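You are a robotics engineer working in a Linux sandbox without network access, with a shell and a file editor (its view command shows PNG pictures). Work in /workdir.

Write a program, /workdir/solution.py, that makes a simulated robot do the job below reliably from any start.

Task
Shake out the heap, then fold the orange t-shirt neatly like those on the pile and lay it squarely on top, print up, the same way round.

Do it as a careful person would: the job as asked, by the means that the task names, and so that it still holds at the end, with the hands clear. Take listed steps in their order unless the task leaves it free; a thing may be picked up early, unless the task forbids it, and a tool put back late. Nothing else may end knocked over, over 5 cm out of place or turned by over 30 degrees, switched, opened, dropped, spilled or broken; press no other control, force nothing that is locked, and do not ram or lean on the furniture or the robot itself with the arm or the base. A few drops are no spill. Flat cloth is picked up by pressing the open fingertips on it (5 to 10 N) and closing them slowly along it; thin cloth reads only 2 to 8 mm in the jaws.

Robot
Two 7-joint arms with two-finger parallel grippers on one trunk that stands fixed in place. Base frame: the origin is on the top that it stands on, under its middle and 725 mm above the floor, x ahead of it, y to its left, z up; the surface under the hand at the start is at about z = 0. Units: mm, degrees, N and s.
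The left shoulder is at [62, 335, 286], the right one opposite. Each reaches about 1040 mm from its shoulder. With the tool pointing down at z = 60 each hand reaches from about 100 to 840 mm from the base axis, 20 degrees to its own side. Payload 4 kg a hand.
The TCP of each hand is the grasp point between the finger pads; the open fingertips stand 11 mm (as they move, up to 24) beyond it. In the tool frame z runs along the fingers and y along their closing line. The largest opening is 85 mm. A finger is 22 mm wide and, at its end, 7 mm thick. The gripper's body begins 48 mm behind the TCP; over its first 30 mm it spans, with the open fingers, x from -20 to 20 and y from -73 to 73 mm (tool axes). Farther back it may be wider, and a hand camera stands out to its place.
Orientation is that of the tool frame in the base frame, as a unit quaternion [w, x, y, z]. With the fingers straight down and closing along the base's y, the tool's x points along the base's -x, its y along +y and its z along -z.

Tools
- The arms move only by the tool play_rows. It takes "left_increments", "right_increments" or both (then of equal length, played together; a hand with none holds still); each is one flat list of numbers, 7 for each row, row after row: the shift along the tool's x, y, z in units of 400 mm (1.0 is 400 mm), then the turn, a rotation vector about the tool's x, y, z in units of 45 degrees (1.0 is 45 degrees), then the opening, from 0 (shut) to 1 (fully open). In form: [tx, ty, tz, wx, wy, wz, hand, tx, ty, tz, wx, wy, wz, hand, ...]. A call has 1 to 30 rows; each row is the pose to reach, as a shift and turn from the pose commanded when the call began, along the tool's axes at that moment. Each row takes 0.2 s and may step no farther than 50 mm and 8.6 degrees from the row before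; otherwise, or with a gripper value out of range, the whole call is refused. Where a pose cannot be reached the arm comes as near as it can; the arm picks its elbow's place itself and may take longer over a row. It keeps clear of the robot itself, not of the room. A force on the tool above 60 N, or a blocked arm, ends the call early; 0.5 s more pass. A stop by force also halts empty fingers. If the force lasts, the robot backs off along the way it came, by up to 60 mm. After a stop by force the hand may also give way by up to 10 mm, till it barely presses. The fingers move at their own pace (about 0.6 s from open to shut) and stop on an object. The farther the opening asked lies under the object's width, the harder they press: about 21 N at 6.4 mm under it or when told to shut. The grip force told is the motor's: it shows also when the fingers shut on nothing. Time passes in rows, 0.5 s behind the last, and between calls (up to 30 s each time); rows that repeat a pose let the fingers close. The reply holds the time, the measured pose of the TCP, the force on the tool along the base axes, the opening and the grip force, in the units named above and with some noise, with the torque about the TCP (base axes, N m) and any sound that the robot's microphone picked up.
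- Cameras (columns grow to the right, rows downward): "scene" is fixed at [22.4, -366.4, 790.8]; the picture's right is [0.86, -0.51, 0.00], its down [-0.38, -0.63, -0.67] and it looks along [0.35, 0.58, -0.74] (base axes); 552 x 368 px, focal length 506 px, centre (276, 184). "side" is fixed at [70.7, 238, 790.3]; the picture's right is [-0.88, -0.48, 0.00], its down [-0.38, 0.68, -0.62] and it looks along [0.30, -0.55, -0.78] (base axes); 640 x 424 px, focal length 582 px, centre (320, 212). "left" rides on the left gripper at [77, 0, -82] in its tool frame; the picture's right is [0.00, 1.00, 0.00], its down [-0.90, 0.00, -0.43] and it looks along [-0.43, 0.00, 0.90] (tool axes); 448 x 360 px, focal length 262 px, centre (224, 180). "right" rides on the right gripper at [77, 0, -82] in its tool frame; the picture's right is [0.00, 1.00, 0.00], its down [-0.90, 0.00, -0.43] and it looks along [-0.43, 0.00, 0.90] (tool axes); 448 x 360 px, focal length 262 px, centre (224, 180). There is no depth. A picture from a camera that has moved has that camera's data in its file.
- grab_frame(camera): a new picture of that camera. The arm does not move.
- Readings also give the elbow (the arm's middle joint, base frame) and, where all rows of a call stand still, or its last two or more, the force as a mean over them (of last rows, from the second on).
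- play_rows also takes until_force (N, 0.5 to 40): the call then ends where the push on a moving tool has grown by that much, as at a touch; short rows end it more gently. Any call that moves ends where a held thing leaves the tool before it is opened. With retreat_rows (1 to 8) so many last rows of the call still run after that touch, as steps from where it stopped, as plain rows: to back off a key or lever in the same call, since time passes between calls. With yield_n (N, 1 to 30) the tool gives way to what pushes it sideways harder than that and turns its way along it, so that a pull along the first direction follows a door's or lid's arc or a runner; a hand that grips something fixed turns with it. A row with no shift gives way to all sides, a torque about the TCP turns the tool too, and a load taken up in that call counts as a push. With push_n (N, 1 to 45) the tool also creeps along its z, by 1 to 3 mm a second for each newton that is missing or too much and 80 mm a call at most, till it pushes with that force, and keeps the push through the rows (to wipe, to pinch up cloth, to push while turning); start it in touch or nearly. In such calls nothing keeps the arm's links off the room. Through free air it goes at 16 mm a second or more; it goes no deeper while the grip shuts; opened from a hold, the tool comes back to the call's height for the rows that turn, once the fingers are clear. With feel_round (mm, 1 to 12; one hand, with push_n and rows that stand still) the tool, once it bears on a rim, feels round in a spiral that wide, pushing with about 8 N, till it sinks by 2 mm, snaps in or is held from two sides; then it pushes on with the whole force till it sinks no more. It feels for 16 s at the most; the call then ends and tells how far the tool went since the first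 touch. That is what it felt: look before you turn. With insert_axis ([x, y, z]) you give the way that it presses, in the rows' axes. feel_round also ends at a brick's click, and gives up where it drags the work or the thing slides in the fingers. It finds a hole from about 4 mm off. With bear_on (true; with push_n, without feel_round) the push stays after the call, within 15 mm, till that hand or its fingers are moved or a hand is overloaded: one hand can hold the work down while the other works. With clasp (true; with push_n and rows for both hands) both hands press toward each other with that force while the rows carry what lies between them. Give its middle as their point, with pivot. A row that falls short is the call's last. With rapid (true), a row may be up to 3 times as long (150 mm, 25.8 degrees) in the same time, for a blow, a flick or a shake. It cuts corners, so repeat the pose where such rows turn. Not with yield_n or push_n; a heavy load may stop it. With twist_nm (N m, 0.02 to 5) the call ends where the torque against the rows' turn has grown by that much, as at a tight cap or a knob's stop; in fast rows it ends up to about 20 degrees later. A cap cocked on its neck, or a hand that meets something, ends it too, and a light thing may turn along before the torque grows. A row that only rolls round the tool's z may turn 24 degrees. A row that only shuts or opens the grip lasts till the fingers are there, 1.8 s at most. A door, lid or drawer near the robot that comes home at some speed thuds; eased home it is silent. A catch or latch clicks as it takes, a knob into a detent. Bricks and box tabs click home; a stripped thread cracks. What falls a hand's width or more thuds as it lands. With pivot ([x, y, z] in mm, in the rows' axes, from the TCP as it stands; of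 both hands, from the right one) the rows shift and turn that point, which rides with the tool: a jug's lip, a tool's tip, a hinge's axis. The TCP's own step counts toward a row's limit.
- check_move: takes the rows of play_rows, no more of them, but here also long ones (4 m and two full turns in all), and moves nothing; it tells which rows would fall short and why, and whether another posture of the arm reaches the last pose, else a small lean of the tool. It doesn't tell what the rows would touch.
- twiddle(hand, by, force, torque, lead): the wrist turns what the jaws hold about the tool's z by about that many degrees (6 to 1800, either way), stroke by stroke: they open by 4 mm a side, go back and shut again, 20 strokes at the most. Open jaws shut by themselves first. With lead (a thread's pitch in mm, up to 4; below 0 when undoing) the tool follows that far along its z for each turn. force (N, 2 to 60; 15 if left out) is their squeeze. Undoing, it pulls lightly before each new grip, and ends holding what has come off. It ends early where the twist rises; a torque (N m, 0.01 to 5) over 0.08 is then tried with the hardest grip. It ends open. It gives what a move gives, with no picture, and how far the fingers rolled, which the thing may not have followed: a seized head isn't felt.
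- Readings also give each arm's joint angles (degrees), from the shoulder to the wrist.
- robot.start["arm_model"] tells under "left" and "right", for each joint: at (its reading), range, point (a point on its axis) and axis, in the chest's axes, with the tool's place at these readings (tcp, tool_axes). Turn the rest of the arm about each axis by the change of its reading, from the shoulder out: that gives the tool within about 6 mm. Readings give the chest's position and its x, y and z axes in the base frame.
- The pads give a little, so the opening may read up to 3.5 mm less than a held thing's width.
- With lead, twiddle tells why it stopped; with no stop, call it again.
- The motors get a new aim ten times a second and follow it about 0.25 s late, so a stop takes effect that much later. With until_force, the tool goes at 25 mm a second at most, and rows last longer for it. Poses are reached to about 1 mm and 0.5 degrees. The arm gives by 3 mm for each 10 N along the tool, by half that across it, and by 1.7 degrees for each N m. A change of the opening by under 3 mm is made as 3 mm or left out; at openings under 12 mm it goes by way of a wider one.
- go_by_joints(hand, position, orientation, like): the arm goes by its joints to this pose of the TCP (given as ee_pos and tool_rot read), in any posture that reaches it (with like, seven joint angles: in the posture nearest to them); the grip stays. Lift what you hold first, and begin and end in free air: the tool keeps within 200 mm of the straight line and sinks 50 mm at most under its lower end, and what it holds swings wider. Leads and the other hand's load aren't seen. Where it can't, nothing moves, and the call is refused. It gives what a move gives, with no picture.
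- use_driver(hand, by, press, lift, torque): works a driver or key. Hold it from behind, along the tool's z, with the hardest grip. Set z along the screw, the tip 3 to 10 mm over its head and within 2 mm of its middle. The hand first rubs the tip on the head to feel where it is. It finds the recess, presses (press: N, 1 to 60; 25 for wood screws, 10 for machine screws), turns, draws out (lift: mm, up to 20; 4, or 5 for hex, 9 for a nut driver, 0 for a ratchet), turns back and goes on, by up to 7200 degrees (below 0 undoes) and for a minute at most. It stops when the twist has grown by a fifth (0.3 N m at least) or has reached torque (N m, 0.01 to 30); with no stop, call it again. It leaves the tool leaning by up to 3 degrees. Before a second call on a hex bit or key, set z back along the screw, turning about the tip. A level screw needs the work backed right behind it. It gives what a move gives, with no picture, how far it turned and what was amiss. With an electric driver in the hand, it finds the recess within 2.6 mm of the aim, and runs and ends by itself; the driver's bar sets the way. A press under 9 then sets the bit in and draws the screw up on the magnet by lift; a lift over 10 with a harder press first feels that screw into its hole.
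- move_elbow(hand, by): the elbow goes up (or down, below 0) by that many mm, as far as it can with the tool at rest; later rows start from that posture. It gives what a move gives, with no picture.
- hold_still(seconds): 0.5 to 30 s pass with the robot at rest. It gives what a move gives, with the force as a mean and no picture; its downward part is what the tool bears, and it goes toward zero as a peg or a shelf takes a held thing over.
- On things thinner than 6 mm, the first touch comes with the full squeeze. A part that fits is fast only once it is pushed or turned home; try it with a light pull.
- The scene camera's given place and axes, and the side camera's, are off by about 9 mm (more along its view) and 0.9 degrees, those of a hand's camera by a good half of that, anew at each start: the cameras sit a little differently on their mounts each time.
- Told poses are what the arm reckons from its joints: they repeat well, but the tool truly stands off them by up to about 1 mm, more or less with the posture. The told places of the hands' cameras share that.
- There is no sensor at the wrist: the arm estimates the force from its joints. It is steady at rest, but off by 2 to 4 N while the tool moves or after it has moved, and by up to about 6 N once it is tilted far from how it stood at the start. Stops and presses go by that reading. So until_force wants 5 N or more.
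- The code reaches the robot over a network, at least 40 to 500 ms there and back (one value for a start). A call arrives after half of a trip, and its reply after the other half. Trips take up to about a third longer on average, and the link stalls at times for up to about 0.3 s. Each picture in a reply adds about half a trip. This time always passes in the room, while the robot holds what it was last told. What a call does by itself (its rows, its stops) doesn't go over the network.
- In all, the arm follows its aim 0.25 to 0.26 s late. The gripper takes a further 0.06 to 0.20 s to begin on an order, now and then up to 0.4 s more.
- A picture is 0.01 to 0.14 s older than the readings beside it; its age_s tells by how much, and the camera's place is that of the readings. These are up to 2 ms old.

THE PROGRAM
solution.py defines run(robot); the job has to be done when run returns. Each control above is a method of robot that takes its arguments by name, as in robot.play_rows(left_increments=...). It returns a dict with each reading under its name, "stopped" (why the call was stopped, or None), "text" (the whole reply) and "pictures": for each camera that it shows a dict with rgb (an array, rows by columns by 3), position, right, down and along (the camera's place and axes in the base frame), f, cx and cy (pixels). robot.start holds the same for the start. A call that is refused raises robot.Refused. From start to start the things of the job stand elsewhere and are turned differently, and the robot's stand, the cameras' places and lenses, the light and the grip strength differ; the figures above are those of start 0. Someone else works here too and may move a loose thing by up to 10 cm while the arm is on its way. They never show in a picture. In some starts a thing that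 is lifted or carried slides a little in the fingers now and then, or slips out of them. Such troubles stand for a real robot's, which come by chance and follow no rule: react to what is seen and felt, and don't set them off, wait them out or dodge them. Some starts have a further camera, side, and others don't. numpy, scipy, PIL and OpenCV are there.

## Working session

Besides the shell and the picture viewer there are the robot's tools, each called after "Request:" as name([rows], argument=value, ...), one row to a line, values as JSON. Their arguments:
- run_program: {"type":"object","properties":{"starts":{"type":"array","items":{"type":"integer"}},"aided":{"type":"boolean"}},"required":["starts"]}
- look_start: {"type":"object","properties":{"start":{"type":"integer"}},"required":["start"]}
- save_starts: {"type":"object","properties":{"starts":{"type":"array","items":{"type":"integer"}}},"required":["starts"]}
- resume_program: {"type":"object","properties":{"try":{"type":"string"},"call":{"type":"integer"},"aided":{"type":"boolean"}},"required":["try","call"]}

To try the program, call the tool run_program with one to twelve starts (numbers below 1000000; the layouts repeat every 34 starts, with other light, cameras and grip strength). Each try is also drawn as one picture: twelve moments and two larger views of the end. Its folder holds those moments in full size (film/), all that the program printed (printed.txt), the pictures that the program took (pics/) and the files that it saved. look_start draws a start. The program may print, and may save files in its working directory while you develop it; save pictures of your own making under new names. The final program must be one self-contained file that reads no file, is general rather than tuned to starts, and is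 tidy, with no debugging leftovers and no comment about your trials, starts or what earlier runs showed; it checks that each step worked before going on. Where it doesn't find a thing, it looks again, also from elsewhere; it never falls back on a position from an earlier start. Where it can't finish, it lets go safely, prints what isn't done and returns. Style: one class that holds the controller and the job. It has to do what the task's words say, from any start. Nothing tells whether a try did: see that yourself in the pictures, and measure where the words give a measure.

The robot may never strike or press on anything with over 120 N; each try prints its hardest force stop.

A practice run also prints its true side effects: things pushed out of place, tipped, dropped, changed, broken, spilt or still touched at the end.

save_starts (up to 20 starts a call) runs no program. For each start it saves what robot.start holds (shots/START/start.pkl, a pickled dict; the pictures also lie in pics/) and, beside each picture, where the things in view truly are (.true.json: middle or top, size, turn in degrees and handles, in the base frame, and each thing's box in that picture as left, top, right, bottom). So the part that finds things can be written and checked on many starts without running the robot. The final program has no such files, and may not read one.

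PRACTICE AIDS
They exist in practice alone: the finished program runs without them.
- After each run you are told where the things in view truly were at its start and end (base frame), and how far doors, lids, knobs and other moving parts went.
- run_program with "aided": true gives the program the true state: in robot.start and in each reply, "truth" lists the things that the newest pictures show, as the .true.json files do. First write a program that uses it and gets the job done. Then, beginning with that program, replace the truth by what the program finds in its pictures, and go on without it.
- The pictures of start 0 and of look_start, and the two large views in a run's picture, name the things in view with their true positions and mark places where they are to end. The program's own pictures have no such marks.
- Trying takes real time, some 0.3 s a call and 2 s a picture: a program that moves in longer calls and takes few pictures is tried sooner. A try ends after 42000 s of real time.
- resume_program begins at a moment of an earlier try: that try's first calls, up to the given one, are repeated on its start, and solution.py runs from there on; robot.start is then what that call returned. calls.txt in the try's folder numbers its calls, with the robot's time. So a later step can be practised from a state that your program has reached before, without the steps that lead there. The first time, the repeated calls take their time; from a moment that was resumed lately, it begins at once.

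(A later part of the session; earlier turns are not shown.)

Request:
run_program(starts=[4,38,72,106,6,40,74,108,17,51,85,119], aided=true)

```text
start 4: the program crashed; ended at 73 s after 27 calls; force stops 0; side effects: none; picture: runs/007_start4/film.png
truly, at the start (base frame, mm): orange t-shirt middle [469.0, -149.0, 32.0], its own corners (two of the hem, then the upper outer ends) [[414.0, -206.0, 1.0], [461.0, -151.0, 1.0], [572.0, -188.0, 1.0], [376.0, -130.0, 1.0]], the middle of its top edge [546.0, -108.0, 5.0], 20% lying open; folded orange t-shirt middle [458.0, -536.0, 37.0], turned -75.0 degrees; folded orange t-shirt middle [462.0, -528.0, 16.0], turned -78.0 degrees; shirt board middle [462.0, -530.0, 3.0], turned -76.0 degrees
truly, at the end (base frame, mm): orange t-shirt middle [250.0, -229.0, 8.0], its own corners (two of the hem, then the upper outer ends) [[382.0, -72.0, 14.0], [382.0, -352.0, 2.0], [369.0, -394.0, 5.0], [93.0, -81.0, 7.0]], the middle of its top edge [146.0, -313.0, 2.0], 63% lying open; folded orange t-shirt middle [458.0, -536.0, 37.0], turned -75.0 degrees; folded orange t-shirt middle [462.0, -528.0, 16.0], turned -78.0 degrees; shirt board middle [462.0, -530.0, 3.0], turned -76.0 degrees; checked duster middle [701.0, -327.0, 21.0], its own corners [[696.0, -355.0, 1.0], [659.0, -246.0, 1.0], [691.0, -279.0, 44.0], [718.0, -465.0, 1.0]], 21% lying open; third window sash middle [343.0, 581.0, 815.0], turned to 0.0 degrees (shut 0.0, open 80.0)
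truly, parts that move: third window sash turns from 0 (shut) to 80 (open) degrees: 0 at the start, 0 to 0 on the way, 0 at the end
63, 'top_z': 34.0}
neck at -16.25323741082507 112.58366788156867
   fold cost 0 {'left': (0, 0, -15), 'right': (10, 30, 20)}
[  983s sim 49.8] low l:[282.6, -53.6, 33.2] F[0.9, -0.8, 2.4] w28.1 r:[438.5, -200.2, 35.0] F[-1.4, 0.9, -0.4] w27.5 
[ 1085s sim 52.9] shut l:[273.7, -63.7, 28.3] F[2.2, -0.6, 8.6] w2.3 r:[429.5, -208.0, 29.2] F[0.3, 2.0, 6.9] w3.2 
[ 1146s sim 55.1] half way l:[186.8, -143.2, 120.9] F[1.2, -1.0, 0.5] w2.0 r:[338.5, -288.0, 120.9] F[-0.4, 1.2, -0.7] w2.9 
[ 1212s sim 57.5] folded l:[107.6, -216.1, 30.4] F[2.4, 0.0, 3.3] w2.0 r:[249.7, -370.5, 30.1] F[-0.6, 2.8, 2.6] w2.9 
[ 1249s sim 59.1] let go l:[113.2, -207.9, 144.6] F[2.2, -2.7, 0.7] w25.9 r:[255.2, -390.4, 137.5] F[-2.4, 1.1, 0.6] w25.9 
[ 1258s sim 62.0] looked l:[332.0, -7.8, 417.3] F[0.0, -2.7, -1.3] w85.1 r:[329.7, -334.7, 417.9] F[-1.2, 0.8, -1.0] w84.8 
   truth {'own_corners': [[382.0, -72.0, 14.0], [382.0, -352.0, 2.0], [369.0, -394.0, 5.0], [93.0, -81.0, 7.0]], 'neck': [146.0, -313.0, 2.0], 'lies_open': 0.63, 'top_z': 41.0}
   fold cost 71 {'left': (30, 30, 0), 'right': (-30, -30, 35)}
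   route ['left', 'right', 'left'] -35 !!!
Traceback (most recent call last):
  File "solution.py", line 107, in run
    fold([(hem,F(side*(182-159+M),22)),(sl,F(side*(182-247+M),322))],-s*side,.7,4,8 if side<0 else 12,M)
    ~~~~^^^^^^^^^^^^^^^^^^^^^^^^^^^^^^^^^^^^^^^^^^^^^^^^^^^^^^^^^^^^^^^^^^^^^^^^^^^^^^^^^^^^^^^^^^^^^^^^
  File "solution.py", line 66, in fold
    pinch(w,{h:f*opening/2 for h in w})
    ~~~~~^^^^^^^^^^^^^^^^^^^^^^^^^^^^^^
  File "solution.py", line 24, in pinch
    b.travel({h:w[0] for h,w in ws.items()})
    ~~~~~~~~^^^^^^^^^^^^^^^^^^^^^^^^^^^^^^^^
  File "/workdir/dev/core2.py", line 232, in travel
    self.now = self.robot.go_by_joints(hand=h, position=w[:3].tolist(), orientation=np.roll(Rot.from_matrix(attitude(w)).as_quat(), 1).tolist(), like=q.tolist())
               ~~~~~~~~~~~~~~~~~~~~~~~^^^^^^^^^^^^^^^^^^^^^^^^^^^^^^^^^^^^^^^^^^^^^^^^^^^^^^^^^^^^^^^^^^^^^^^^^^^^^^^^^^^^^^^^^^^^^^^^^^^^^^^^^^^^^^^^^^^^^^^^^^^
Refused: it found no way there; nothing moved

start 38: the program crashed; ended at 178 s after 72 calls; force stops 0; side effects: club tee is still touched; picture: runs/007_start38/film.png
truly, at the start (base frame, mm): orange t-shirt middle [469.0, -149.0, 32.0], its own corners (two of the hem, then the upper outer ends) [[414.0, -206.0, 1.0], [461.0, -151.0, 1.0], [572.0, -188.0, 1.0], [376.0, -130.0, 1.0]], the middle of its top edge [546.0, -108.0, 5.0], 20% lying open; folded orange t-shirt middle [458.0, -536.0, 37.0], turned -75.0 degrees; folded orange t-shirt middle [462.0, -528.0, 16.0], turned -78.0 degrees; shirt board middle [462.0, -530.0, 3.0], turned -76.0 degrees; checked duster middle [701.0, -327.0, 21.0], its own corners [[696.0, -355.0, 1.0], [659.0, -246.0, 1.0], [691.0, -279.0, 44.0], [718.0, -465.0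, 1.0]], 21% lying open
truly, at the end (base frame, mm): orange t-shirt middle [189.0, -276.0, 21.0], its own corners (two of the hem, then the upper outer ends) [[152.0, -258.0, 45.0], [247.0, -335.0, 31.0], [155.0, -220.0, 13.0], [205.0, -294.0, 17.0]], the middle of its top edge [118.0, -320.0, 2.0], 17% lying open; folded orange t-shirt middle [462.0, -528.0, 16.0], turned -78.0 degrees; folded orange t-shirt middle [458.0, -536.0, 37.0], turned -75.0 degrees; shirt board middle [462.0, -530.0, 3.0], turned -76.0 degrees
1.5] w85.2 r:[142.1, -475.2, 338.1] F[-0.8, -0.9, 1.5] w8.0 
   truth {'own_corners': [[153.0, -258.0, 56.0], [242.0, -333.0, 34.0], [158.0, -218.0, 12.0], [201.0, -290.0, 20.0]], 'neck': [114.0, -316.0, 2.0], 'lies_open': 0.18, 'top_z': 70.0}
carry 38 [[206.0, -233.0, 32.0, 139.0, 15.0, -13.0, 58.0], [386.0, -555.0, 86.0, 105.0, 0.0, -0.0, 0.0]]
   route ['right'] 15 
   !!! tight [('right', -3), ('apart', 376)]
[ 2288s sim 172.5] low l:[339.8, 219.6, 331.5] F[-1.4, -0.6, -2.4] w85.2 r:[211.0, -237.4, 37.6] F[-2.2, -1.3, 9.3] w59.2 
   NOTE ['right hand out of reach, approached as far as the arm can: row 4 (row 4: joint 4 at its end (1 is at the shoulder); short by 3.0 mm and 0.0 degrees)']
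[ 2406s sim 174.5] shut l:[339.8, 219.6, 331.4] F[-1.2, 0.6, -1.4] w85.2 r:[209.0, -239.2, 38.7] F[-2.2, -0.5, 7.5] w45.2 
   !!! tight [('right', -18), ('apart', 396)]
   NOTE ['right hand out of reach, approached as far as the arm can: row 1 (row 1: joint 4 at its end (1 is at the shoulder); short by 20.0 mm and 0.0 degrees)']
[ 2489s sim 176.4] lifted l:[339.8, 219.5, 331.4] F[-1.2, 0.5, -1.4] w85.2 r:[207.6, -244.2, 46.1] F[-1.7, -2.0, 3.6] w9.2 
   truth {'own_corners': [[157.0, -252.0, 42.0], [249.0, -332.0, 30.0], [157.0, -217.0, 11.0], [207.0, -290.0, 16.0]], 'neck': [118.0, -317.0, 2.0], 'lies_open': 0.17, 'top_z': 63.0}
   !!! tight [('right', -17), ('apart', 401)]
   NOTE ['right hand out of reach, approached as far as the arm can: row 1 (row 1: joint 4 at its end (1 is at the shoulder); short by 19.0 mm and 0.0 degrees)']
Traceback (most recent call last):
  File "solution.py", line 131, in run
    b.move({'right':w['right'][3:-2]},step=32); b.log('on pile'); release(w)
    ~~~~~~^^^^^^^^^^^^^^^^^^^^^^^^^^^^^^^^^^^^
  File "/workdir/dev/core2.py", line 194, in move
    return self.play(rows, **options)
           ~~~~~~~~~^^^^^^^^^^^^^^^^^
  File "/workdir/dev/core2.py", line 184, in play
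    self.now = self.robot.play_rows(**args, **options)
               ~~~~~~~~~~~~~~~~~~~~^^^^^^^^^^^^^^^^^^^
Refused: row 1 steps farther than a row can; nothing moved

start 72: the program ran to its end; ended at 197 s after 73 calls; force stops 0; side effects: none; picture: runs/007_start72/film.png
truly, at the start (base frame, mm): orange t-shirt middle [469.0, -149.0, 32.0], its own corners (two of the hem, then the upper outer ends) [[414.0, -206.0, 1.0], [461.0, -151.0, 1.0], [572.0, -188.0, 1.0], [376.0, -130.0, 1.0]], the middle of its top edge [546.0, -108.0, 5.0], 20% lying open; folded orange t-shirt middle [458.0, -536.0, 37.0], turned -75.0 degrees; folded orange t-shirt middle [462.0, -528.0, 16.0], turned -78.0 degrees; shirt board middle [462.0, -530.0, 3.0], turned -76.0 degrees; checked duster middle [701.0, -327.0, 21.0], its own corners [[696.0, -355.0, 1.0], [659.0, -246.0, 1.0], [691.0, -279.0, 44.0], [718.0, -465.0, 1.0]], 21% lying open
truly, at the end (base frame, mm): orange t-shirt middle [369.0, -491.0, 49.0], its own corners (two of the hem, then the upper outer ends) [[356.0, -554.0, 99.0], [490.0, -511.0, 66.0], [342.0, -447.0, 26.0], [329.0, -452.0, 50.0]], the middle of its top edge [275.0, -386.0, 2.0], 24% lying open; folded orange t-shirt middle [458.0, -536.0, 37.0], turned -75.0 degrees; folded orange t-shirt middle [462.0, -528.0, 16.0], turned -78.0 degrees; shirt board middle [462.0, -530.0, 3.0], turned -76.0 degrees
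 {'own_corners': [[477.0, 59.0, 10.0], [530.0, 36.0, 19.0], [286.0, -140.0, 12.0], [312.0, -145.0, 29.0]], 'neck': [235.0, -225.0, 2.0], 'lies_open': 0.39, 'top_z': 42.0}
   fold cost 0 {'left': (0, 0, 0), 'right': (20, 40, 35)}
   route ['left', 'right'] 25 
[ 2007s sim 140.1] low l:[451.2, 94.0, 34.1] F[-0.5, -3.1, -0.7] w35.3 r:[556.6, -10.6, 35.4] F[0.0, -0.5, 1.8] w35.3 
[ 2085s sim 142.9] shut l:[441.2, 81.4, 27.1] F[0.3, 1.4, 5.3] w4.3 r:[542.2, -20.3, 27.8] F[2.8, 1.4, 6.1] w1.6 
[ 2164s sim 145.6] half way l:[306.4, -52.3, 166.5] F[0.8, -0.4, -2.9] w4.0 r:[407.0, -150.1, 167.1] F[0.0, -0.1, 2.8] w1.6 
[ 2306s sim 149.5] folded l:[179.9, -181.2, 49.4] F[-2.2, -0.1, -0.3] w4.0 r:[270.9, -289.7, 45.0] F[0.2, -1.0, 3.5] w1.6 
[ 2362s sim 151.3] let go l:[178.9, -180.8, 164.6] F[-0.4, -1.8, -0.9] w26.0 r:[271.8, -316.4, 145.6] F[0.2, -0.5, 3.9] w25.7 
[ 2377s sim 155.0] looked l:[287.5, -38.1, 337.4] F[-0.1, -2.1, 0.5] w84.9 r:[287.2, -338.9, 337.3] F[0.1, 0.4, 1.4] w85.2 
   truth {'own_corners': [[205.0, -229.0, 2.0], [200.0, -267.0, 2.0], [278.0, -146.0, 12.0], [294.0, -152.0, 28.0]], 'neck': [231.0, -232.0, 2.0], 'lies_open': 0.22, 'top_z': 45.0}
carry 28 [[213.0, -248.0, 32.0, -45.0, 14.0, -14.0, 63.0], [524.0, -518.0, 82.0, -75.0, 34.0, 9.0, 0.0]]
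   route ['right'] 15 
   !!! tight [('right', -3), ('apart', 394)]
[ 2431s sim 172.1] low l:[340.2, 219.7, 330.8] F[-0.2, -0.8, -2.9] w84.9 r:[218.0, -251.5, 34.9] F[0.2, -1.0, 2.7] w63.2 
[ 2535s sim 175.4] shut l:[340.2, 219.6, 330.7] F[0.0, -0.8, -2.7] w84.9 r:[238.1, -228.0, 31.2] F[-1.7, -2.2, 8.4] w4.3 
[ 2625s sim 178.3] lifted l:[340.2, 219.6, 330.7] F[0.1, -0.6, -2.6] w84.9 r:[334.5, -127.7, 266.3] F[1.1, 0.0, 0.5] w4.0 
   truth {'own_corners': [[330.0, -167.0, 91.0], [314.0, -137.0, 246.0], [282.0, -142.0, 12.0], [299.0, -148.0, 31.0]], 'neck': [235.0, -226.0, 2.0], 'lies_open': 0.17, 'top_z': 262.0}
[ 2759s sim 184.6] on pile l:[340.2, 219.6, 330.8] F[-0.3, -0.6, -3.1] w84.9 r:[523.6, -519.0, 81.6] F[-1.0, -0.6, 0.5] w3.7 
   !!! tight [('right', -9), ('apart', 516)]
[ 2799s sim 186.2] let go l:[340.3, 219.6, 330.7] F[-0.4, -0.7, -2.8] w84.9 r:[544.1, -512.9, 191.0] F[0.4, 0.2, 0.3] w25.7 
   truth {'own_corners': [[356.0, -554.0, 99.0], [490.0, -511.0, 66.0], [342.0, -447.0, 26.0], [329.0, -452.0, 50.0]], 'neck': [275.0, -386.0, 2.0], 'lies_open': 0.24, 'top_z': 118.0}
[ 2829s sim 196.1] end l:[340.2, 219.6, 330.7] F[-0.2, -0.6, -2.8] w84.9 r:[448.8, -535.6, 358.4] F[0.5, 0.8, 0.5] w83.7

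start 106: the program crashed; ended at 88 s after 27 calls; force stops 1, the hardest at 94 N; side effects: none; picture: runs/007_start106/film.png
truly, at the start (base frame, mm): orange t-shirt middle [469.0, -149.0, 32.0], its own corners (two of the hem, then the upper outer ends) [[414.0, -206.0, 1.0], [461.0, -151.0, 1.0], [572.0, -188.0, 1.0], [376.0, -130.0, 1.0]], the middle of its top edge [546.0, -108.0, 5.0], 20% lying open; folded orange t-shirt middle [458.0, -536.0, 37.0], turned -75.0 degrees; folded orange t-shirt middle [462.0, -528.0, 16.0], turned -78.0 degrees; shirt board middle [462.0, -530.0, 3.0], turned -76.0 degrees; checked duster middle [701.0, -327.0, 21.0], its own corners [[696.0, -355.0, 1.0], [659.0, -246.0, 1.0], [691.0, -279.0, 44.0], [718.0, -465.0, 1.0]], 21% lying open
truly, at the end (base frame, mm): orange t-shirt middle [533.0, -112.0, 18.0], its own corners (two of the hem, then the upper outer ends) [[505.0, -132.0, 26.0], [429.0, -224.0, 23.0], [396.0, -213.0, 6.0], [647.0, -150.0, 20.0]], the middle of its top edge [509.0, -16.0, 4.0], 28% lying open; checked duster middle [701.0, -327.0, 21.0], its own corners [[696.0, -355.0, 1.0], [659.0, -246.0, 1.0], [691.0, -279.0, 44.0], [718.0, -465.0, 1.0]], 21% lying open
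mit at 94 N (the readings are from after the stop); the commanded pose is now the measured one']
[ 1083s sim 65.0] shut l:[286.6, 377.9, 26.2] F[1.6, 1.5, 2.7] w0.0 r:[209.1, 37.7, 32.0] F[-0.1, -1.9, 3.1] w5.0 stopped in row 8 (left hand): the force on the tool passed its limit at 94 N (the readings are from after the stop); the commanded pose is now the measured one
[ 1228s sim 70.3] hem up l:[229.3, -50.3, 492.2] F[-1.5, -0.5, -2.3] w0.0 r:[427.0, -245.9, 492.0] F[1.1, -1.0, -0.9] w4.3 
[ 1367s sim 76.1] hem laid l:[428.0, 150.7, 28.3] F[-1.1, 1.3, 0.6] w0.0 r:[626.9, -46.2, 31.9] F[-0.2, -2.5, 4.4] w4.3 
[ 1415s sim 77.7] let go l:[426.7, 150.1, 145.8] F[-0.3, 1.4, -1.8] w26.1 r:[629.0, -56.1, 142.2] F[0.1, -1.3, 0.2] w25.7 
[ 1441s sim 80.4] looked l:[348.6, 95.9, 404.7] F[-0.8, 0.7, -1.6] w85.1 r:[385.1, -205.2, 419.1] F[0.4, -1.3, 0.1] w85.1 
   truth {'own_corners': [[505.0, -132.0, 26.0], [429.0, -224.0, 23.0], [396.0, -213.0, 6.0], [647.0, -150.0, 20.0]], 'neck': [509.0, -16.0, 4.0], 'lies_open': 0.28, 'top_z': 60.0}
   fold cost 2 {'left': (20, 0, 0), 'right': (-40, -20, 35)}
   route ['right', 'left'] 27 
Traceback (most recent call last):
  File "solution.py", line 107, in run
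    fold([(hem,F(side*(182-159+M),22)),(sl,F(side*(182-247+M),322))],-s*side,.7,4,8 if side<0 else 12,M)
    ~~~~^^^^^^^^^^^^^^^^^^^^^^^^^^^^^^^^^^^^^^^^^^^^^^^^^^^^^^^^^^^^^^^^^^^^^^^^^^^^^^^^^^^^^^^^^^^^^^^^
  File "solution.py", line 66, in fold
    pinch(w,{h:f*opening/2 for h in w})
    ~~~~~^^^^^^^^^^^^^^^^^^^^^^^^^^^^^^
  File "solution.py", line 24, in pinch
    b.travel({h:w[0] for h,w in ws.items()})
    ~~~~~~~~^^^^^^^^^^^^^^^^^^^^^^^^^^^^^^^^
  File "/workdir/dev/core2.py", line 232, in travel
    self.now = self.robot.go_by_joints(hand=h, position=w[:3].tolist(), orientation=np.roll(Rot.from_matrix(attitude(w)).as_quat(), 1).tolist(), like=q.tolist())
               ~~~~~~~~~~~~~~~~~~~~~~~^^^^^^^^^^^^^^^^^^^^^^^^^^^^^^^^^^^^^^^^^^^^^^^^^^^^^^^^^^^^^^^^^^^^^^^^^^^^^^^^^^^^^^^^^^^^^^^^^^^^^^^^^^^^^^^^^^^^^^^^^^^
Refused: it found no way there; nothing moved

start 6: the program ran to its end; ended at 173 s after 74 calls; force stops 0; side effects: none; picture: runs/007_start6/film.png
truly, at the start (base frame, mm): orange t-shirt middle [468.0, -173.0, 32.0], its own corners (two of the hem, then the upper outer ends) [[396.0, -207.0, 1.0], [461.0, -172.0, 1.0], [550.0, -247.0, 1.0], [389.0, -122.0, 1.0]], the middle of its top edge [554.0, -164.0, 5.0], 21% lying open; folded orange t-shirt middle [550.0, -541.0, 37.0], turned -46.0 degrees
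truly, at the end (base frame, mm): orange t-shirt middle [461.0, -531.0, 44.0], its own corners (two of the hem, then the upper outer ends) [[603.0, -478.0, 85.0], [613.0, -503.0, 67.0], [424.0, -490.0, 32.0], [392.0, -529.0, 25.0]], the middle of its top edge [351.0, -440.0, 2.0], 30% lying open; folded orange t-shirt middle [550.0, -541.0, 37.0], turned -46.0 degrees; folded orange t-shirt middle [550.0, -532.0, 16.0], turned -49.0 degrees; shirt board middle [551.0, -534.0, 3.0], turned -47.0 degrees; checked duster middle [701.0, -327.0, 21.0], its own corners [[696.0, -355.0, 1.0], [659.0, -246.0, 1.0], [691.0, -279.0, 44.0], [718.0, -465.0, 1.0]], 21% lying open
 1768s sim 117.5] looked l:[346.7, 55.9, 417.4] F[0.4, 0.3, 1.6] w85.0 r:[399.6, -213.5, 417.9] F[0.0, 2.8, -0.1] w85.0 
   truth {'own_corners': [[497.0, 66.0, 21.0], [514.0, 38.0, 12.0], [289.0, -163.0, 24.0], [332.0, -196.0, 15.0]], 'neck': [255.0, -254.0, 2.0], 'lies_open': 0.38, 'top_z': 36.0}
   fold cost 0 {'left': (0, 0, 0), 'right': (-20, -20, 0)}
   route ['left', 'left', 'right'] 28 
[ 1804s sim 134.0] low l:[183.2, -227.4, 35.5] F[-0.6, 0.6, 1.6] w34.7 r:[300.9, -323.8, 36.8] F[1.8, 0.3, -1.4] w34.7 
[ 1850s sim 136.6] shut l:[194.3, -214.0, 24.4] F[-0.9, 1.9, 1.7] w0.0 r:[308.7, -307.4, 26.2] F[-0.6, -1.4, 9.2] w0.0 
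[ 1875s sim 139.7] half way l:[316.6, -64.6, 174.1] F[-0.9, 1.8, 0.3] w0.0 r:[427.3, -155.8, 172.4] F[0.7, 2.4, -1.3] w0.0 
[ 1885s sim 142.9] folded l:[437.6, 82.4, 49.9] F[0.3, -1.2, 0.1] w0.0 r:[549.3, -9.8, 49.8] F[-0.9, 0.2, -0.1] w0.0 
[ 1890s sim 145.1] let go l:[436.7, 82.7, 162.8] F[-0.8, -1.5, -2.7] w26.1 r:[557.7, -17.1, 161.4] F[0.6, 1.5, 1.0] w26.1 
[ 1898s sim 147.6] looked l:[451.9, 116.8, 337.5] F[1.0, 0.1, -0.2] w85.0 r:[458.6, -173.6, 337.3] F[0.9, 3.0, -1.3] w85.0 
   truth {'own_corners': [[497.0, 66.0, 21.0], [514.0, 38.0, 12.0], [289.0, -164.0, 24.0], [332.0, -196.0, 15.0]], 'neck': [255.0, -254.0, 2.0], 'lies_open': 0.38, 'top_z': 36.0}
carry 0 [[502.0, 48.0, 32.0, 141.0, 0.0, 0.0, 63.0], [590.0, -503.0, 86.0, 134.0, 0.0, 0.0, 0.0]]
[ 1917s sim 153.6] low l:[339.7, 219.9, 330.6] F[0.6, -1.2, -1.6] w85.0 r:[501.9, 47.7, 33.3] F[1.6, 2.8, 0.9] w63.6 
[ 1986s sim 156.1] shut l:[339.7, 219.9, 330.6] F[0.5, -1.1, -1.4] w85.0 r:[483.8, 25.2, 28.9] F[1.5, 3.8, 8.1] w4.7 
[ 2086s sim 159.5] lifted l:[339.7, 219.9, 330.6] F[0.6, -1.1, -1.5] w85.0 r:[393.4, -85.3, 260.6] F[1.4, 2.4, -1.7] w4.3 
   truth {'own_corners': [[384.0, -78.0, 269.0], [404.0, -93.0, 250.0], [289.0, -163.0, 24.0], [333.0, -194.0, 16.0]], 'neck': [255.0, -254.0, 2.0], 'lies_open': 0.25, 'top_z': 269.0}
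[ 2315s sim 166.7] on pile l:[339.7, 219.9, 330.5] F[0.6, -1.1, -1.5] w85.0 r:[589.5, -502.8, 86.4] F[1.0, 1.7, -1.0] w4.3 
[ 2372s sim 168.9] let go l:[339.7, 219.9, 330.6] F[0.6, -1.0, -1.6] w85.0 r:[589.1, -503.1, 199.2] F[1.4, 1.6, 0.3] w26.5 
   truth {'own_corners': [[603.0, -478.0, 85.0], [613.0, -503.0, 67.0], [424.0, -490.0, 32.0], [392.0, -529.0, 25.0]], 'neck': [351.0, -440.0, 2.0], 'lies_open': 0.3, 'top_z': 102.0}
[ 2384s sim 172.7] end l:[339.8, 219.9, 330.5] F[0.5, -1.1, -1.5] w85.0 r:[541.6, -542.6, 358.4] F[2.2, 3.5, -1.9] w84.6

start 40: the program crashed; ended at 154 s after 51 calls; force stops 0; side effects: club tee on the floor; picture: runs/007_start40/film.png
truly, at the start (base frame, mm): orange t-shirt middle [468.0, -173.0, 32.0], its own corners (two of the hem, then the upper outer ends) [[396.0, -207.0, 1.0], [461.0, -172.0, 1.0], [550.0, -247.0, 1.0], [389.0, -122.0, 1.0]], the middle of its top edge [554.0, -164.0, 5.0], 21% lying open; folded orange t-shirt middle [550.0, -541.0, 37.0], turned -46.0 degrees
truly, at the end (base frame, mm): orange t-shirt middle [270.0, -680.0, -703.0], its own corners (two of the hem, then the upper outer ends) [[384.0, -822.0, -723.0], [248.0, -706.0, -721.0], [302.0, -633.0, -724.0], [235.0, -791.0, -705.0]], the middle of its top edge [257.0, -587.0, -721.0], 24% lying open; folded orange t-shirt middle [550.0, -541.0, 37.0], turned -46.0 degrees; folded orange t-shirt middle [550.0, -532.0, 16.0], turned -49.0 degrees; shirt board middle [551.0, -534.0, 3.0], turned -47.0 degrees
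en': 0.31, 'top_z': 134.0}
   fold cost 0 {'left': (10, 30, 35), 'right': (-20, 0, 35)}
   route ['right', 'right', 'left'] -18 !!!
[ 2437s sim 129.1] low l:[207.1, -299.9, 30.7] F[0.1, 2.0, -0.5] w35.2 r:[90.4, -601.8, 30.5] F[-1.9, 0.6, -1.0] w34.9 
[ 2492s sim 131.9] shut l:[221.5, -304.9, 24.9] F[-4.6, 2.1, 7.2] w0.0 r:[109.0, -597.1, 12.8] F[-2.3, 0.3, -0.4] w0.0 
[ 2569s sim 135.0] half way l:[272.8, -308.2, 60.6] F[-1.0, 1.1, -0.1] w0.0 r:[240.3, -609.9, 126.7] F[-3.6, 1.2, -0.3] w0.0 
[ 2612s sim 137.7] folded l:[326.5, -315.7, 35.0] F[-1.0, 2.4, -0.9] w0.0 r:[386.8, -622.6, 33.4] F[-2.8, 1.0, 0.1] w0.0 
[ 2617s sim 139.9] let go l:[346.6, -300.6, 138.9] F[0.3, 1.2, -0.2] w26.0 r:[405.5, -623.9, 142.9] F[-2.5, -1.4, -1.3] w26.0 
[ 2635s sim 144.8] looked l:[218.2, -293.9, 393.9] F[-0.4, 0.0, -0.1] w85.2 r:[341.3, -701.9, 418.7] F[-0.9, 1.7, -1.6] w84.8 
   truth {'own_corners': [[384.0, -822.0, -723.0], [248.0, -706.0, -721.0], [302.0, -633.0, -724.0], [235.0, -791.0, -705.0]], 'neck': [257.0, -587.0, -721.0], 'lies_open': 0.24, 'top_z': -651.0}
   fold cost 448 {'left': (40, 40, -15), 'right': (-40, -20, 35)}
   route ['left', 'right'] -46 !!!
Traceback (most recent call last):
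  File "solution.py", line 113, in run
    fold([(F(k*72,425-M),F(k*72,M-5)) for k in (1,-1)],-e,.7,10,22,M); C=F(0,95); collar=-e; flip=False
    ~~~~^^^^^^^^^^^^^^^^^^^^^^^^^^^^^^^^^^^^^^^^^^^^^^^^^^^^^^^^^^^^^
  File "solution.py", line 66, in fold
    pinch(w,{h:f*opening/2 for h in w})
    ~~~~~^^^^^^^^^^^^^^^^^^^^^^^^^^^^^^
  File "solution.py", line 24, in pinch
    b.travel({h:w[0] for h,w in ws.items()})
    ~~~~~~~~^^^^^^^^^^^^^^^^^^^^^^^^^^^^^^^^
  File "/workdir/dev/core2.py", line 232, in travel
    self.now = self.robot.go_by_joints(hand=h, position=w[:3].tolist(), orientation=np.roll(Rot.from_matrix(attitude(w)).as_quat(), 1).tolist(), like=q.tolist())
               ~~~~~~~~~~~~~~~~~~~~~~~^^^^^^^^^^^^^^^^^^^^^^^^^^^^^^^^^^^^^^^^^^^^^^^^^^^^^^^^^^^^^^^^^^^^^^^^^^^^^^^^^^^^^^^^^^^^^^^^^^^^^^^^^^^^^^^^^^^^^^^^^^^
Refused: it found no way there; nothing moved

start 74: the program crashed; ended at 108 s after 50 calls; force stops 0; side effects: none; picture: runs/007_start74/film.png
truly, at the start (base frame, mm): orange t-shirt middle [468.0, -173.0, 32.0], its own corners (two of the hem, then the upper outer ends) [[396.0, -207.0, 1.0], [461.0, -172.0, 1.0], [550.0, -247.0, 1.0], [389.0, -122.0, 1.0]], the middle of its top edge [554.0, -164.0, 5.0], 21% lying open; folded orange t-shirt middle [550.0, -541.0, 37.0], turned -46.0 degrees; folded orange t-shirt middle [550.0, -532.0, 16.0], turned -49.0 degrees; checked duster middle [701.0, -327.0, 21.0], its own corners [[696.0, -355.0, 1.0], [659.0, -246.0, 1.0], [691.0, -279.0, 44.0], [718.0, -465.0, 1.0]], 21% lying open; shirt board middle [551.0, -534.0, 3.0], turned -47.0 degrees
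truly, at the end (base frame, mm): orange t-shirt middle [264.0, -186.0, 15.0], its own corners (two of the hem, then the upper outer ends) [[311.0, -155.0, 26.0], [393.0, -33.0, 25.0], [169.0, -217.0, 12.0], [245.0, -277.0, 35.0]], the middle of its top edge [154.0, -250.0, 16.0], 31% lying open
0, 18.0]], 'neck': [147.0, -221.0, 17.0], 'lies_open': 0.57, 'top_z': 47.0}
   fold cost 0 {'left': (0, 0, 35), 'right': (10, 10, 35)}
   route ['left', 'right'] 47 
[ 1528s sim 92.6] low l:[322.0, 98.3, 28.2] F[-0.8, -1.6, -2.5] w45.2 r:[141.1, -55.4, 29.1] F[-0.5, 0.1, 1.5] w45.2 
[ 1605s sim 95.3] shut l:[337.8, 82.1, 26.3] F[-3.1, 0.6, 7.3] w3.5 r:[156.3, -71.1, 29.1] F[-1.1, 2.5, 7.5] w6.1 
[ 1668s sim 97.1] half way l:[362.0, 54.0, 56.2] F[-2.3, -5.2, -1.5] w3.2 r:[195.8, -155.9, 95.8] F[3.6, 5.1, -0.9] w6.1 
[ 1756s sim 99.7] folded l:[393.5, 19.8, 34.1] F[-5.7, -6.1, -0.9] w2.9 r:[238.2, -247.9, 35.9] F[4.3, 9.9, 2.4] w5.5 
[ 1795s sim 101.1] let go l:[412.3, 11.4, 143.3] F[0.3, -2.4, -3.4] w26.1 r:[256.0, -260.3, 142.1] F[0.9, 1.7, 0.8] w25.5 
[ 1809s sim 103.8] looked l:[319.0, 2.5, 417.7] F[0.7, -0.1, -1.8] w85.3 r:[314.3, -278.3, 418.1] F[-1.1, 1.6, 0.0] w84.7 
   truth {'own_corners': [[311.0, -155.0, 26.0], [393.0, -33.0, 25.0], [169.0, -217.0, 12.0], [245.0, -277.0, 35.0]], 'neck': [154.0, -250.0, 16.0], 'lies_open': 0.31, 'top_z': 53.0}
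   fold cost 36 {'left': (20, 40, 35), 'right': (-40, -40, 35)}
   route ['right', 'left', 'left'] 8 
Traceback (most recent call last):
  File "solution.py", line 113, in run
    fold([(F(k*72,425-M),F(k*72,M-5)) for k in (1,-1)],-e,.7,10,22,M); C=F(0,95); collar=-e; flip=False
    ~~~~^^^^^^^^^^^^^^^^^^^^^^^^^^^^^^^^^^^^^^^^^^^^^^^^^^^^^^^^^^^^^
  File "solution.py", line 66, in fold
    pinch(w,{h:f*opening/2 for h in w})
    ~~~~~^^^^^^^^^^^^^^^^^^^^^^^^^^^^^^
  File "solution.py", line 24, in pinch
    b.travel({h:w[0] for h,w in ws.items()})
    ~~~~~~~~^^^^^^^^^^^^^^^^^^^^^^^^^^^^^^^^
  File "/workdir/dev/core2.py", line 232, in travel
    self.now = self.robot.go_by_joints(hand=h, position=w[:3].tolist(), orientation=np.roll(Rot.from_matrix(attitude(w)).as_quat(), 1).tolist(), like=q.tolist())
               ~~~~~~~~~~~~~~~~~~~~~~~^^^^^^^^^^^^^^^^^^^^^^^^^^^^^^^^^^^^^^^^^^^^^^^^^^^^^^^^^^^^^^^^^^^^^^^^^^^^^^^^^^^^^^^^^^^^^^^^^^^^^^^^^^^^^^^^^^^^^^^^^^^
Refused: it found no way there; nothing moved

start 108: the program crashed; ended at 0 s after 0 calls; force stops 0; side effects: none; picture: runs/007_start108/film.png
truly, at the start (base frame, mm): orange t-shirt middle [468.0, -173.0, 32.0], its own corners (two of the hem, then the upper outer ends) [[396.0, -207.0, 1.0], [461.0, -172.0, 1.0], [550.0, -247.0, 1.0], [389.0, -122.0, 1.0]], the middle of its top edge [554.0, -164.0, 5.0], 21% lying open
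truly, at the end (base frame, mm): orange t-shirt middle [468.0, -173.0, 32.0], its own corners (two of the hem, then the upper outer ends) [[396.0, -207.0, 1.0], [461.0, -172.0, 1.0], [550.0, -247.0, 1.0], [389.0, -122.0, 1.0]], the middle of its top edge [554.0, -164.0, 5.0], 21% lying open
('b', 35, 0, 'hem', 'collar')
Traceback (most recent call last):
  File "solution.py", line 22, in run
    pile=max([x for x in robot.start['truth'] if x['name'].startswith('folded')],key=lambda x:x['centre'][2])
ValueError: max() iterable argument is empty

start 17: the program crashed; ended at 140 s after 52 calls; force stops 0; side effects: none; picture: runs/007_start17/film.png
truly, at the start (base frame, mm): orange t-shirt middle [553.0, -94.0, 32.0], its own corners (two of the hem, then the upper outer ends) [[503.0, -156.0, 1.0], [546.0, -97.0, 1.0], [659.0, -124.0, 1.0], [459.0, -83.0, 1.0]], the middle of its top edge [626.0, -47.0, 5.0], 21% lying open; folded orange t-shirt middle [451.0, -524.0, 37.0], turned -22.0 degrees; folded orange t-shirt middle [448.0, -517.0, 16.0], turned -24.0 degrees; shirt board middle [449.0, -518.0, 3.0], turned -23.0 degrees; checked duster middle [701.0, -327.0, 21.0], its own corners [[696.0, -355.0, 1.0], [659.0, -246.0, 1.0], [691.0, -279.0, 44.0], [718.0, -465.0, 1.0]], 21% lying open
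truly, at the end (base frame, mm): orange t-shirt middle [275.0, -164.0, 9.0], its own corners (two of the hem, then the upper outer ends) [[403.0, 26.0, 18.0], [485.0, -133.0, 4.0], [194.0, -233.0, 16.0], [236.0, -268.0, 26.0]], the middle of its top edge [140.0, -297.0, 2.0], 51% lying open; folded orange t-shirt middle [438.0, -508.0, 37.0], turned -21.0 degrees; shirt board middle [434.0, -498.0, 3.0], turned -21.0 degrees
 -290.0, 2.0], 'lies_open': 0.72, 'top_z': 38.0}
   fold cost 27 {'left': (20, 0, 35), 'right': (40, 20, 35)}
   !!! tight [('left', 40), ('right', 3), ('apart', 42)]
[ 1609s sim 115.6] low l:[303.0, 96.1, 30.3] F[0.6, 1.2, 1.2] w35.3 r:[101.7, -59.8, 29.8] F[3.1, -0.4, 1.5] w35.3 
[ 1682s sim 118.4] shut l:[313.9, 82.9, 28.1] F[-3.9, 2.1, 8.1] w3.1 r:[112.1, -72.0, 29.3] F[0.5, 2.5, 6.5] w4.8 
[ 1745s sim 120.7] half way l:[346.1, 47.6, 60.8] F[-1.9, 1.3, 0.5] w3.1 r:[172.8, -173.2, 107.9] F[2.7, 0.9, -0.5] w4.3 
[ 1821s sim 123.4] folded l:[386.5, 9.0, 34.9] F[-1.5, 0.9, -1.2] w3.1 r:[246.5, -271.1, 34.3] F[3.1, 0.3, 1.2] w4.1 
[ 1851s sim 125.2] let go l:[401.2, -4.6, 143.5] F[0.7, 0.8, -1.9] w25.9 r:[267.6, -275.3, 141.7] F[4.7, -0.3, -1.9] w25.9 
[ 1863s sim 128.0] looked l:[311.5, -8.2, 418.1] F[0.0, -0.7, -0.7] w85.2 r:[307.4, -291.9, 419.0] F[-0.4, 0.3, -0.2] w85.2 
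   truth {'own_corners': [[403.0, 26.0, 18.0], [485.0, -133.0, 4.0], [194.0, -233.0, 16.0], [236.0, -268.0, 26.0]], 'neck': [140.0, -297.0, 2.0], 'lies_open': 0.51, 'top_z': 38.0}
   fold cost 20 {'left': (30, 10, 0), 'right': (-40, -20, 18)}
   route ['right', 'left', 'left'] 2 !!!
Traceback (most recent call last):
  File "solution.py", line 113, in run
    fold([(F(k*72,425-M),F(k*72,M-5)) for k in (1,-1)],-e,.7,10,22,M); C=F(0,95); collar=-e; flip=False
    ~~~~^^^^^^^^^^^^^^^^^^^^^^^^^^^^^^^^^^^^^^^^^^^^^^^^^^^^^^^^^^^^^
  File "solution.py", line 66, in fold
    pinch(w,{h:f*opening/2 for h in w})
    ~~~~~^^^^^^^^^^^^^^^^^^^^^^^^^^^^^^
  File "solution.py", line 24, in pinch
    b.travel({h:w[0] for h,w in ws.items()})
    ~~~~~~~~^^^^^^^^^^^^^^^^^^^^^^^^^^^^^^^^
  File "/workdir/dev/core2.py", line 232, in travel
    self.now = self.robot.go_by_joints(hand=h, position=w[:3].tolist(), orientation=np.roll(Rot.from_matrix(attitude(w)).as_quat(), 1).tolist(), like=q.tolist())
               ~~~~~~~~~~~~~~~~~~~~~~~^^^^^^^^^^^^^^^^^^^^^^^^^^^^^^^^^^^^^^^^^^^^^^^^^^^^^^^^^^^^^^^^^^^^^^^^^^^^^^^^^^^^^^^^^^^^^^^^^^^^^^^^^^^^^^^^^^^^^^^^^^^
Refused: it found no way there; nothing moved

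start 51: the program ran to its end; ended at 186 s after 74 calls; force stops 0; side effects: none; picture: runs/007_start51/film.png
truly, at the start (base frame, mm): orange t-shirt middle [553.0, -94.0, 32.0], its own corners (two of the hem, then the upper outer ends) [[503.0, -156.0, 1.0], [546.0, -97.0, 1.0], [659.0, -124.0, 1.0], [459.0, -83.0, 1.0]], the middle of its top edge [626.0, -47.0, 5.0], 21% lying open; folded orange t-shirt middle [451.0, -524.0, 37.0], turned -22.0 degrees; folded orange t-shirt middle [448.0, -517.0, 16.0], turned -24.0 degrees; shirt board middle [449.0, -518.0, 3.0], turned -23.0 degrees
truly, at the end (base frame, mm): orange t-shirt middle [376.0, -502.0, 46.0], its own corners (two of the hem, then the upper outer ends) [[408.0, -573.0, 82.0], [493.0, -625.0, 49.0], [348.0, -447.0, 16.0], [340.0, -463.0, 29.0]], the middle of its top edge [293.0, -375.0, 2.0], 29% lying open; folded orange t-shirt middle [452.0, -524.0, 37.0], turned -22.0 degrees; folded orange t-shirt middle [448.0, -517.0, 16.0], turned -24.0 degrees; shirt board middle [449.0, -518.0, 3.0], turned -23.0 degrees
:[369.1, 29.9, 418.9] F[0.7, 0.1, -0.5] w85.1 r:[402.3, -209.1, 418.6] F[1.0, -0.8, 0.6] w85.1 
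   truth {'own_corners': [[501.0, 83.0, 23.0], [542.0, 48.0, 17.0], [304.0, -165.0, 11.0], [324.0, -163.0, 22.0]], 'neck': [237.0, -232.0, 2.0], 'lies_open': 0.41, 'top_z': 52.0}
   fold cost 0 {'left': (0, 0, 18)}
   route ['left'] 55 
[ 2140s sim 141.5] low l:[521.1, 64.4, 35.7] F[-0.4, 0.0, -0.2] w28.1 r:[330.3, -479.3, 330.9] F[1.1, 0.8, 1.3] w85.1 
[ 2219s sim 144.2] shut l:[514.3, 54.3, 26.7] F[1.8, 1.9, 7.1] w2.0 r:[330.3, -479.3, 330.9] F[1.0, 0.9, 1.4] w85.1 
[ 2309s sim 147.4] half way l:[376.4, -83.9, 168.9] F[0.1, 0.2, -0.8] w2.0 r:[330.4, -479.3, 330.9] F[1.3, 1.0, 1.5] w85.1 
[ 2392s sim 150.1] folded l:[242.4, -227.1, 48.3] F[-0.6, 0.7, -0.5] w1.7 r:[330.3, -479.3, 330.9] F[1.2, 0.9, 1.3] w85.1 
[ 2432s sim 152.4] let go l:[233.7, -234.2, 160.5] F[-0.6, 1.5, -1.0] w25.7 r:[330.3, -479.3, 330.9] F[1.3, 0.9, 1.3] w85.1 
[ 2443s sim 155.2] looked l:[306.7, -29.2, 337.7] F[0.9, -0.5, -0.6] w85.1 r:[307.7, -314.7, 338.5] F[1.6, 0.2, -1.6] w85.1 
   truth {'own_corners': [[219.0, -179.0, 16.0], [266.0, -225.0, 35.0], [299.0, -170.0, 10.0], [320.0, -169.0, 18.0]], 'neck': [234.0, -237.0, 2.0], 'lies_open': 0.23, 'top_z': 72.0}
carry 15 [[235.0, -234.0, 32.0, 136.0, 14.0, -14.0, 63.0], [477.0, -460.0, 82.0, 158.0, 13.0, 32.0, 0.0]]
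   route ['right'] 27 
[ 2500s sim 164.6] low l:[339.4, 219.2, 330.3] F[1.5, 0.3, -1.1] w85.1 r:[239.4, -237.4, 34.5] F[0.2, -0.1, 2.4] w63.4 
[ 2578s sim 167.3] shut l:[339.4, 219.2, 330.3] F[1.5, 0.2, -1.2] w85.1 r:[260.6, -213.4, 29.9] F[1.3, -1.1, 5.4] w1.7 
[ 2634s sim 170.0] lifted l:[339.4, 219.2, 330.3] F[1.5, 0.2, -1.0] w85.1 r:[353.0, -111.1, 265.9] F[1.1, 1.4, 0.6] w1.7 
   truth {'own_corners': [[298.0, -104.0, 93.0], [378.0, -125.0, 217.0], [300.0, -169.0, 11.0], [321.0, -168.0, 20.0]], 'neck': [236.0, -234.0, 2.0], 'lies_open': 0.21, 'top_z': 242.0}
[ 2775s sim 176.5] on pile l:[339.4, 219.2, 330.4] F[1.6, 0.2, -1.2] w85.1 r:[477.7, -461.1, 82.4] F[0.6, -0.2, -0.2] w1.3 
[ 2793s sim 178.2] let go l:[339.4, 219.3, 330.2] F[1.3, 0.1, -1.1] w85.1 r:[483.8, -442.5, 189.7] F[0.9, 1.2, 0.3] w26.4 
   route ['right'] 55 
   truth {'own_corners': [[408.0, -573.0, 82.0], [493.0, -625.0, 49.0], [348.0, -447.0, 16.0], [340.0, -463.0, 29.0]], 'neck': [293.0, -375.0, 2.0], 'lies_open': 0.29, 'top_z': 120.0}
[ 2808s sim 185.4] end l:[339.4, 219.4, 330.3] F[1.4, 0.1, -1.3] w85.1 r:[442.7, -524.0, 358.3] F[1.4, 1.7, -1.1] w26.4

start 85: the program ran to its end; ended at 171 s after 72 calls; force stops 0; side effects: none; picture: runs/007_start85/film.png
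truly, at the start (base frame, mm): orange t-shirt middle [553.0, -94.0, 32.0], its own corners (two of the hem, then the upper outer ends) [[503.0, -156.0, 1.0], [546.0, -97.0, 1.0], [659.0, -124.0, 1.0], [459.0, -83.0, 1.0]], the middle of its top edge [626.0, -47.0, 5.0], 21% lying open; folded orange t-shirt middle [451.0, -524.0, 37.0], turned -22.0 degrees; folded orange t-shirt middle [448.0, -517.0, 16.0], turned -24.0 degrees; shirt board middle [449.0, -518.0, 3.0], turned -23.0 degrees; checked duster middle [701.0, -327.0, 21.0], its own corners [[696.0, -355.0, 1.0], [659.0, -246.0, 1.0], [691.0, -279.0, 44.0], [718.0, -465.0, 1.0]], 21% lying open
truly, at the end (base frame, mm): orange t-shirt middle [460.0, -549.0, 69.0], its own corners (two of the hem, then the upper outer ends) [[415.0, -456.0, 64.0], [512.0, -507.0, 58.0], [473.0, -518.0, 67.0], [465.0, -546.0, 60.0]], the middle of its top edge [460.0, -425.0, 49.0], 22% lying open; folded orange t-shirt middle [451.0, -525.0, 37.0], turned -22.0 degrees; folded orange t-shirt middle [448.0, -517.0, 16.0], turned -24.0 degrees; shirt board middle [449.0, -518.0, 3.0], turned -23.0 degrees
27.1, 417.9] F[0.4, 0.9, -0.3] w85.3 r:[410.4, -229.5, 417.2] F[0.0, 0.0, -1.4] w85.3 
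   truth {'own_corners': [[413.0, 82.0, 6.0], [507.0, 36.0, 17.0], [290.0, -166.0, 13.0], [303.0, -157.0, 30.0]], 'neck': [240.0, -233.0, 2.0], 'lies_open': 0.36, 'top_z': 44.0}
   fold cost 0 {'left': (0, 0, 0), 'right': (30, 30, 35)}
   route ['left', 'right'] 40 
[ 1919s sim 131.9] low l:[403.3, 100.3, 34.1] F[0.4, 0.2, -0.2] w27.5 r:[524.2, 8.8, 34.8] F[-0.2, -1.4, -0.5] w28.1 
[ 2002s sim 134.5] shut l:[396.9, 89.1, 27.5] F[0.9, 3.0, 7.8] w1.1 r:[513.1, 3.4, 29.8] F[0.5, -0.6, 7.6] w2.7 
[ 2167s sim 137.7] half way l:[277.5, -65.0, 170.6] F[0.7, 0.3, -0.8] w1.1 r:[392.2, -151.6, 170.1] F[0.1, -1.3, -0.5] w2.7 
[ 2365s sim 140.2] folded l:[165.2, -216.0, 48.1] F[0.1, 0.4, -0.2] w1.1 r:[267.9, -311.1, 43.7] F[1.5, -2.3, 0.0] w2.7 
[ 2423s sim 141.6] let go l:[165.1, -215.5, 164.8] F[0.4, 0.2, -1.8] w26.5 r:[270.5, -336.5, 149.4] F[0.2, -2.3, -1.0] w25.7 
[ 2442s sim 144.7] looked l:[276.1, -58.0, 338.4] F[0.0, -0.2, -1.2] w85.3 r:[277.5, -355.6, 337.0] F[0.2, -0.2, -0.4] w84.8 
   truth {'own_corners': [[177.0, -228.0, 14.0], [239.0, -297.0, 8.0], [281.0, -178.0, 11.0], [292.0, -172.0, 25.0]], 'neck': [233.0, -245.0, 2.0], 'lies_open': 0.21, 'top_z': 60.0}
carry 0 [[329.0, -115.0, 32.0, 143.0, 16.0, -12.0, 58.0], [418.0, -606.0, 82.0, 158.0, -13.0, -32.0, 0.0]]
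   route ['right'] 55 
[ 2483s sim 152.3] low l:[340.3, 219.7, 330.9] F[0.3, 0.3, -0.8] w85.3 r:[333.2, -119.4, 35.5] F[0.2, 0.1, 1.6] w58.1 
[ 2597s sim 155.2] shut l:[340.3, 219.8, 330.9] F[0.3, 0.3, -0.8] w85.3 r:[317.6, -141.3, 35.9] F[1.7, 0.5, 11.4] w9.7 
[ 2694s sim 158.5] lifted l:[340.3, 219.7, 330.9] F[0.3, 0.2, -0.8] w85.3 r:[217.1, -262.3, 283.1] F[-0.4, -0.2, -0.3] w9.2 
   truth {'own_corners': [[130.0, -224.0, 108.0], [206.0, -306.0, 92.0], [212.0, -251.0, 168.0], [205.0, -272.0, 200.0]], 'neck': [194.0, -215.0, 90.0], 'lies_open': 0.11, 'top_z': 296.0}
[ 2829s sim 163.9] on pile l:[340.2, 219.7, 330.9] F[0.2, 0.2, -0.9] w85.3 r:[417.5, -606.7, 83.2] F[1.9, -0.2, 3.1] w9.2 
[ 2859s sim 165.4] let go l:[340.3, 219.7, 330.8] F[0.2, 0.2, -0.8] w85.3 r:[410.4, -624.3, 189.8] F[1.0, -2.0, 0.0] w26.5 
   truth {'own_corners': [[415.0, -456.0, 64.0], [512.0, -507.0, 58.0], [473.0, -518.0, 67.0], [465.0, -546.0, 60.0]], 'neck': [460.0, -425.0, 49.0], 'lies_open': 0.22, 'top_z': 106.0}
[ 2875s sim 170.7] end l:[340.3, 219.7, 330.8] F[0.3, 0.3, -0.9] w85.3 r:[442.1, -524.1, 358.1] F[0.4, 0.1, -1.7] w85.3

start 119: the program ran to its end; ended at 171 s after 71 calls; force stops 0; side effects: none; picture: runs/007_start119/film.png
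truly, at the start (base frame, mm): orange t-shirt middle [553.0, -94.0, 32.0], its own corners (two of the hem, then the upper outer ends) [[503.0, -156.0, 1.0], [546.0, -97.0, 1.0], [659.0, -124.0, 1.0], [459.0, -83.0, 1.0]], the middle of its top edge [626.0, -47.0, 5.0], 21% lying open; folded orange t-shirt middle [451.0, -524.0, 37.0], turned -22.0 degrees; folded orange t-shirt middle [448.0, -517.0, 16.0], turned -24.0 degrees; shirt board middle [449.0, -518.0, 3.0], turned -23.0 degrees; checked duster middle [701.0, -327.0, 21.0], its own corners [[696.0, -355.0, 1.0], [659.0, -246.0, 1.0], [691.0, -279.0, 44.0], [718.0, -465.0, 1.0]], 21% lying open
truly, at the end (base frame, mm): orange t-shirt middle [392.0, -523.0, 53.0], its own corners (two of the hem, then the upper outer ends) [[454.0, -459.0, 62.0], [497.0, -556.0, 49.0], [367.0, -476.0, 50.0], [332.0, -526.0, 42.0]], the middle of its top edge [323.0, -420.0, 2.0], 26% lying open; folded orange t-shirt middle [452.0, -524.0, 37.0], turned -22.0 degrees; folded orange t-shirt middle [448.0, -517.0, 16.0], turned -24.0 degrees; shirt board middle [449.0, -518.0, 3.0], turned -23.0 degrees
26.4 
[ 1983s sim 121.3] looked l:[369.9, 28.4, 418.1] F[0.5, 0.8, -1.3] w85.2 r:[404.9, -210.2, 416.7] F[-2.6, -1.1, 0.5] w84.9 
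   truth {'own_corners': [[479.0, 53.0, 17.0], [512.0, 42.0, 22.0], [292.0, -164.0, 8.0], [327.0, -190.0, 27.0]], 'neck': [226.0, -224.0, 2.0], 'lies_open': 0.38, 'top_z': 53.0}
   fold cost 0 {'left': (0, 0, 18), 'right': (-40, -20, 17)}
[ 2006s sim 128.2] low l:[151.6, -196.0, 34.6] F[0.8, 0.3, -1.0] w45.3 r:[264.5, -307.6, 34.3] F[0.4, -0.7, 1.0] w44.7 
[ 2070s sim 130.8] shut l:[166.8, -180.9, 24.0] F[-1.0, 3.5, 9.2] w0.0 r:[274.7, -286.1, 26.4] F[1.4, -1.9, 3.5] w0.0 
[ 2094s sim 134.0] half way l:[296.6, -51.0, 162.0] F[-0.8, 0.6, -0.8] w0.0 r:[399.7, -154.4, 166.5] F[0.7, -2.1, 1.9] w0.0 
[ 2111s sim 136.7] folded l:[427.8, 82.8, 47.7] F[-0.3, 0.1, -1.3] w0.0 r:[530.1, -18.8, 48.1] F[-1.1, 0.3, 1.8] w0.0 
[ 2133s sim 138.3] let go l:[435.0, 89.4, 162.1] F[-0.7, 0.6, -0.8] w26.1 r:[546.1, -20.3, 160.0] F[-0.9, 0.8, 0.7] w26.1 
[ 2146s sim 141.4] looked l:[432.0, 117.7, 337.3] F[0.4, -0.2, -1.0] w85.2 r:[443.0, -169.4, 337.5] F[-0.3, -0.3, 1.6] w85.2 
   truth {'own_corners': [[479.0, 53.0, 17.0], [512.0, 42.0, 22.0], [292.0, -164.0, 8.0], [327.0, -190.0, 27.0]], 'neck': [226.0, -224.0, 2.0], 'lies_open': 0.38, 'top_z': 53.0}
carry 0 [[492.0, 44.0, 32.0, 135.0, 0.0, 0.0, 63.0], [477.0, -460.0, 82.0, 158.0, 13.0, 32.0, 0.0]]
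[ 2187s sim 148.8] low l:[340.3, 219.7, 329.5] F[1.1, -1.0, -1.2] w85.2 r:[491.8, 44.6, 32.8] F[-1.8, 0.2, 0.2] w62.7 
[ 2268s sim 151.5] shut l:[340.2, 219.7, 329.6] F[1.1, -1.1, -1.1] w85.2 r:[471.7, 25.1, 27.4] F[0.1, 2.0, 7.7] w4.5 
[ 2351s sim 154.1] lifted l:[340.3, 219.7, 329.5] F[1.0, -1.1, -1.2] w85.2 r:[369.8, -79.3, 262.4] F[1.2, 0.7, 0.6] w4.5 
   truth {'own_corners': [[357.0, -64.0, 246.0], [374.0, -101.0, 273.0], [292.0, -163.0, 8.0], [328.0, -191.0, 28.0]], 'neck': [226.0, -224.0, 2.0], 'lies_open': 0.22, 'top_z': 273.0}
[ 2546s sim 161.0] on pile l:[340.2, 219.8, 329.6] F[1.2, -1.0, -1.1] w85.2 r:[476.0, -460.3, 82.6] F[-2.5, 1.9, 0.0] w3.9 
[ 2583s sim 162.6] let go l:[340.3, 219.6, 329.5] F[1.2, -1.0, -1.0] w85.2 r:[484.0, -442.1, 190.4] F[-1.1, 1.8, 0.2] w26.1 
   route ['right'] 55 
   truth {'own_corners': [[454.0, -459.0, 62.0], [497.0, -556.0, 49.0], [367.0, -476.0, 50.0], [332.0, -526.0, 42.0]], 'neck': [323.0, -420.0, 2.0], 'lies_open': 0.26, 'top_z': 115.0}
[ 2604s sim 170.3] end l:[340.2, 219.7, 329.6] F[1.2, -1.1, -1.0] w85.2 r:[442.4, -524.0, 357.8] F[-0.5, 0.2, 0.0] w26.1
```

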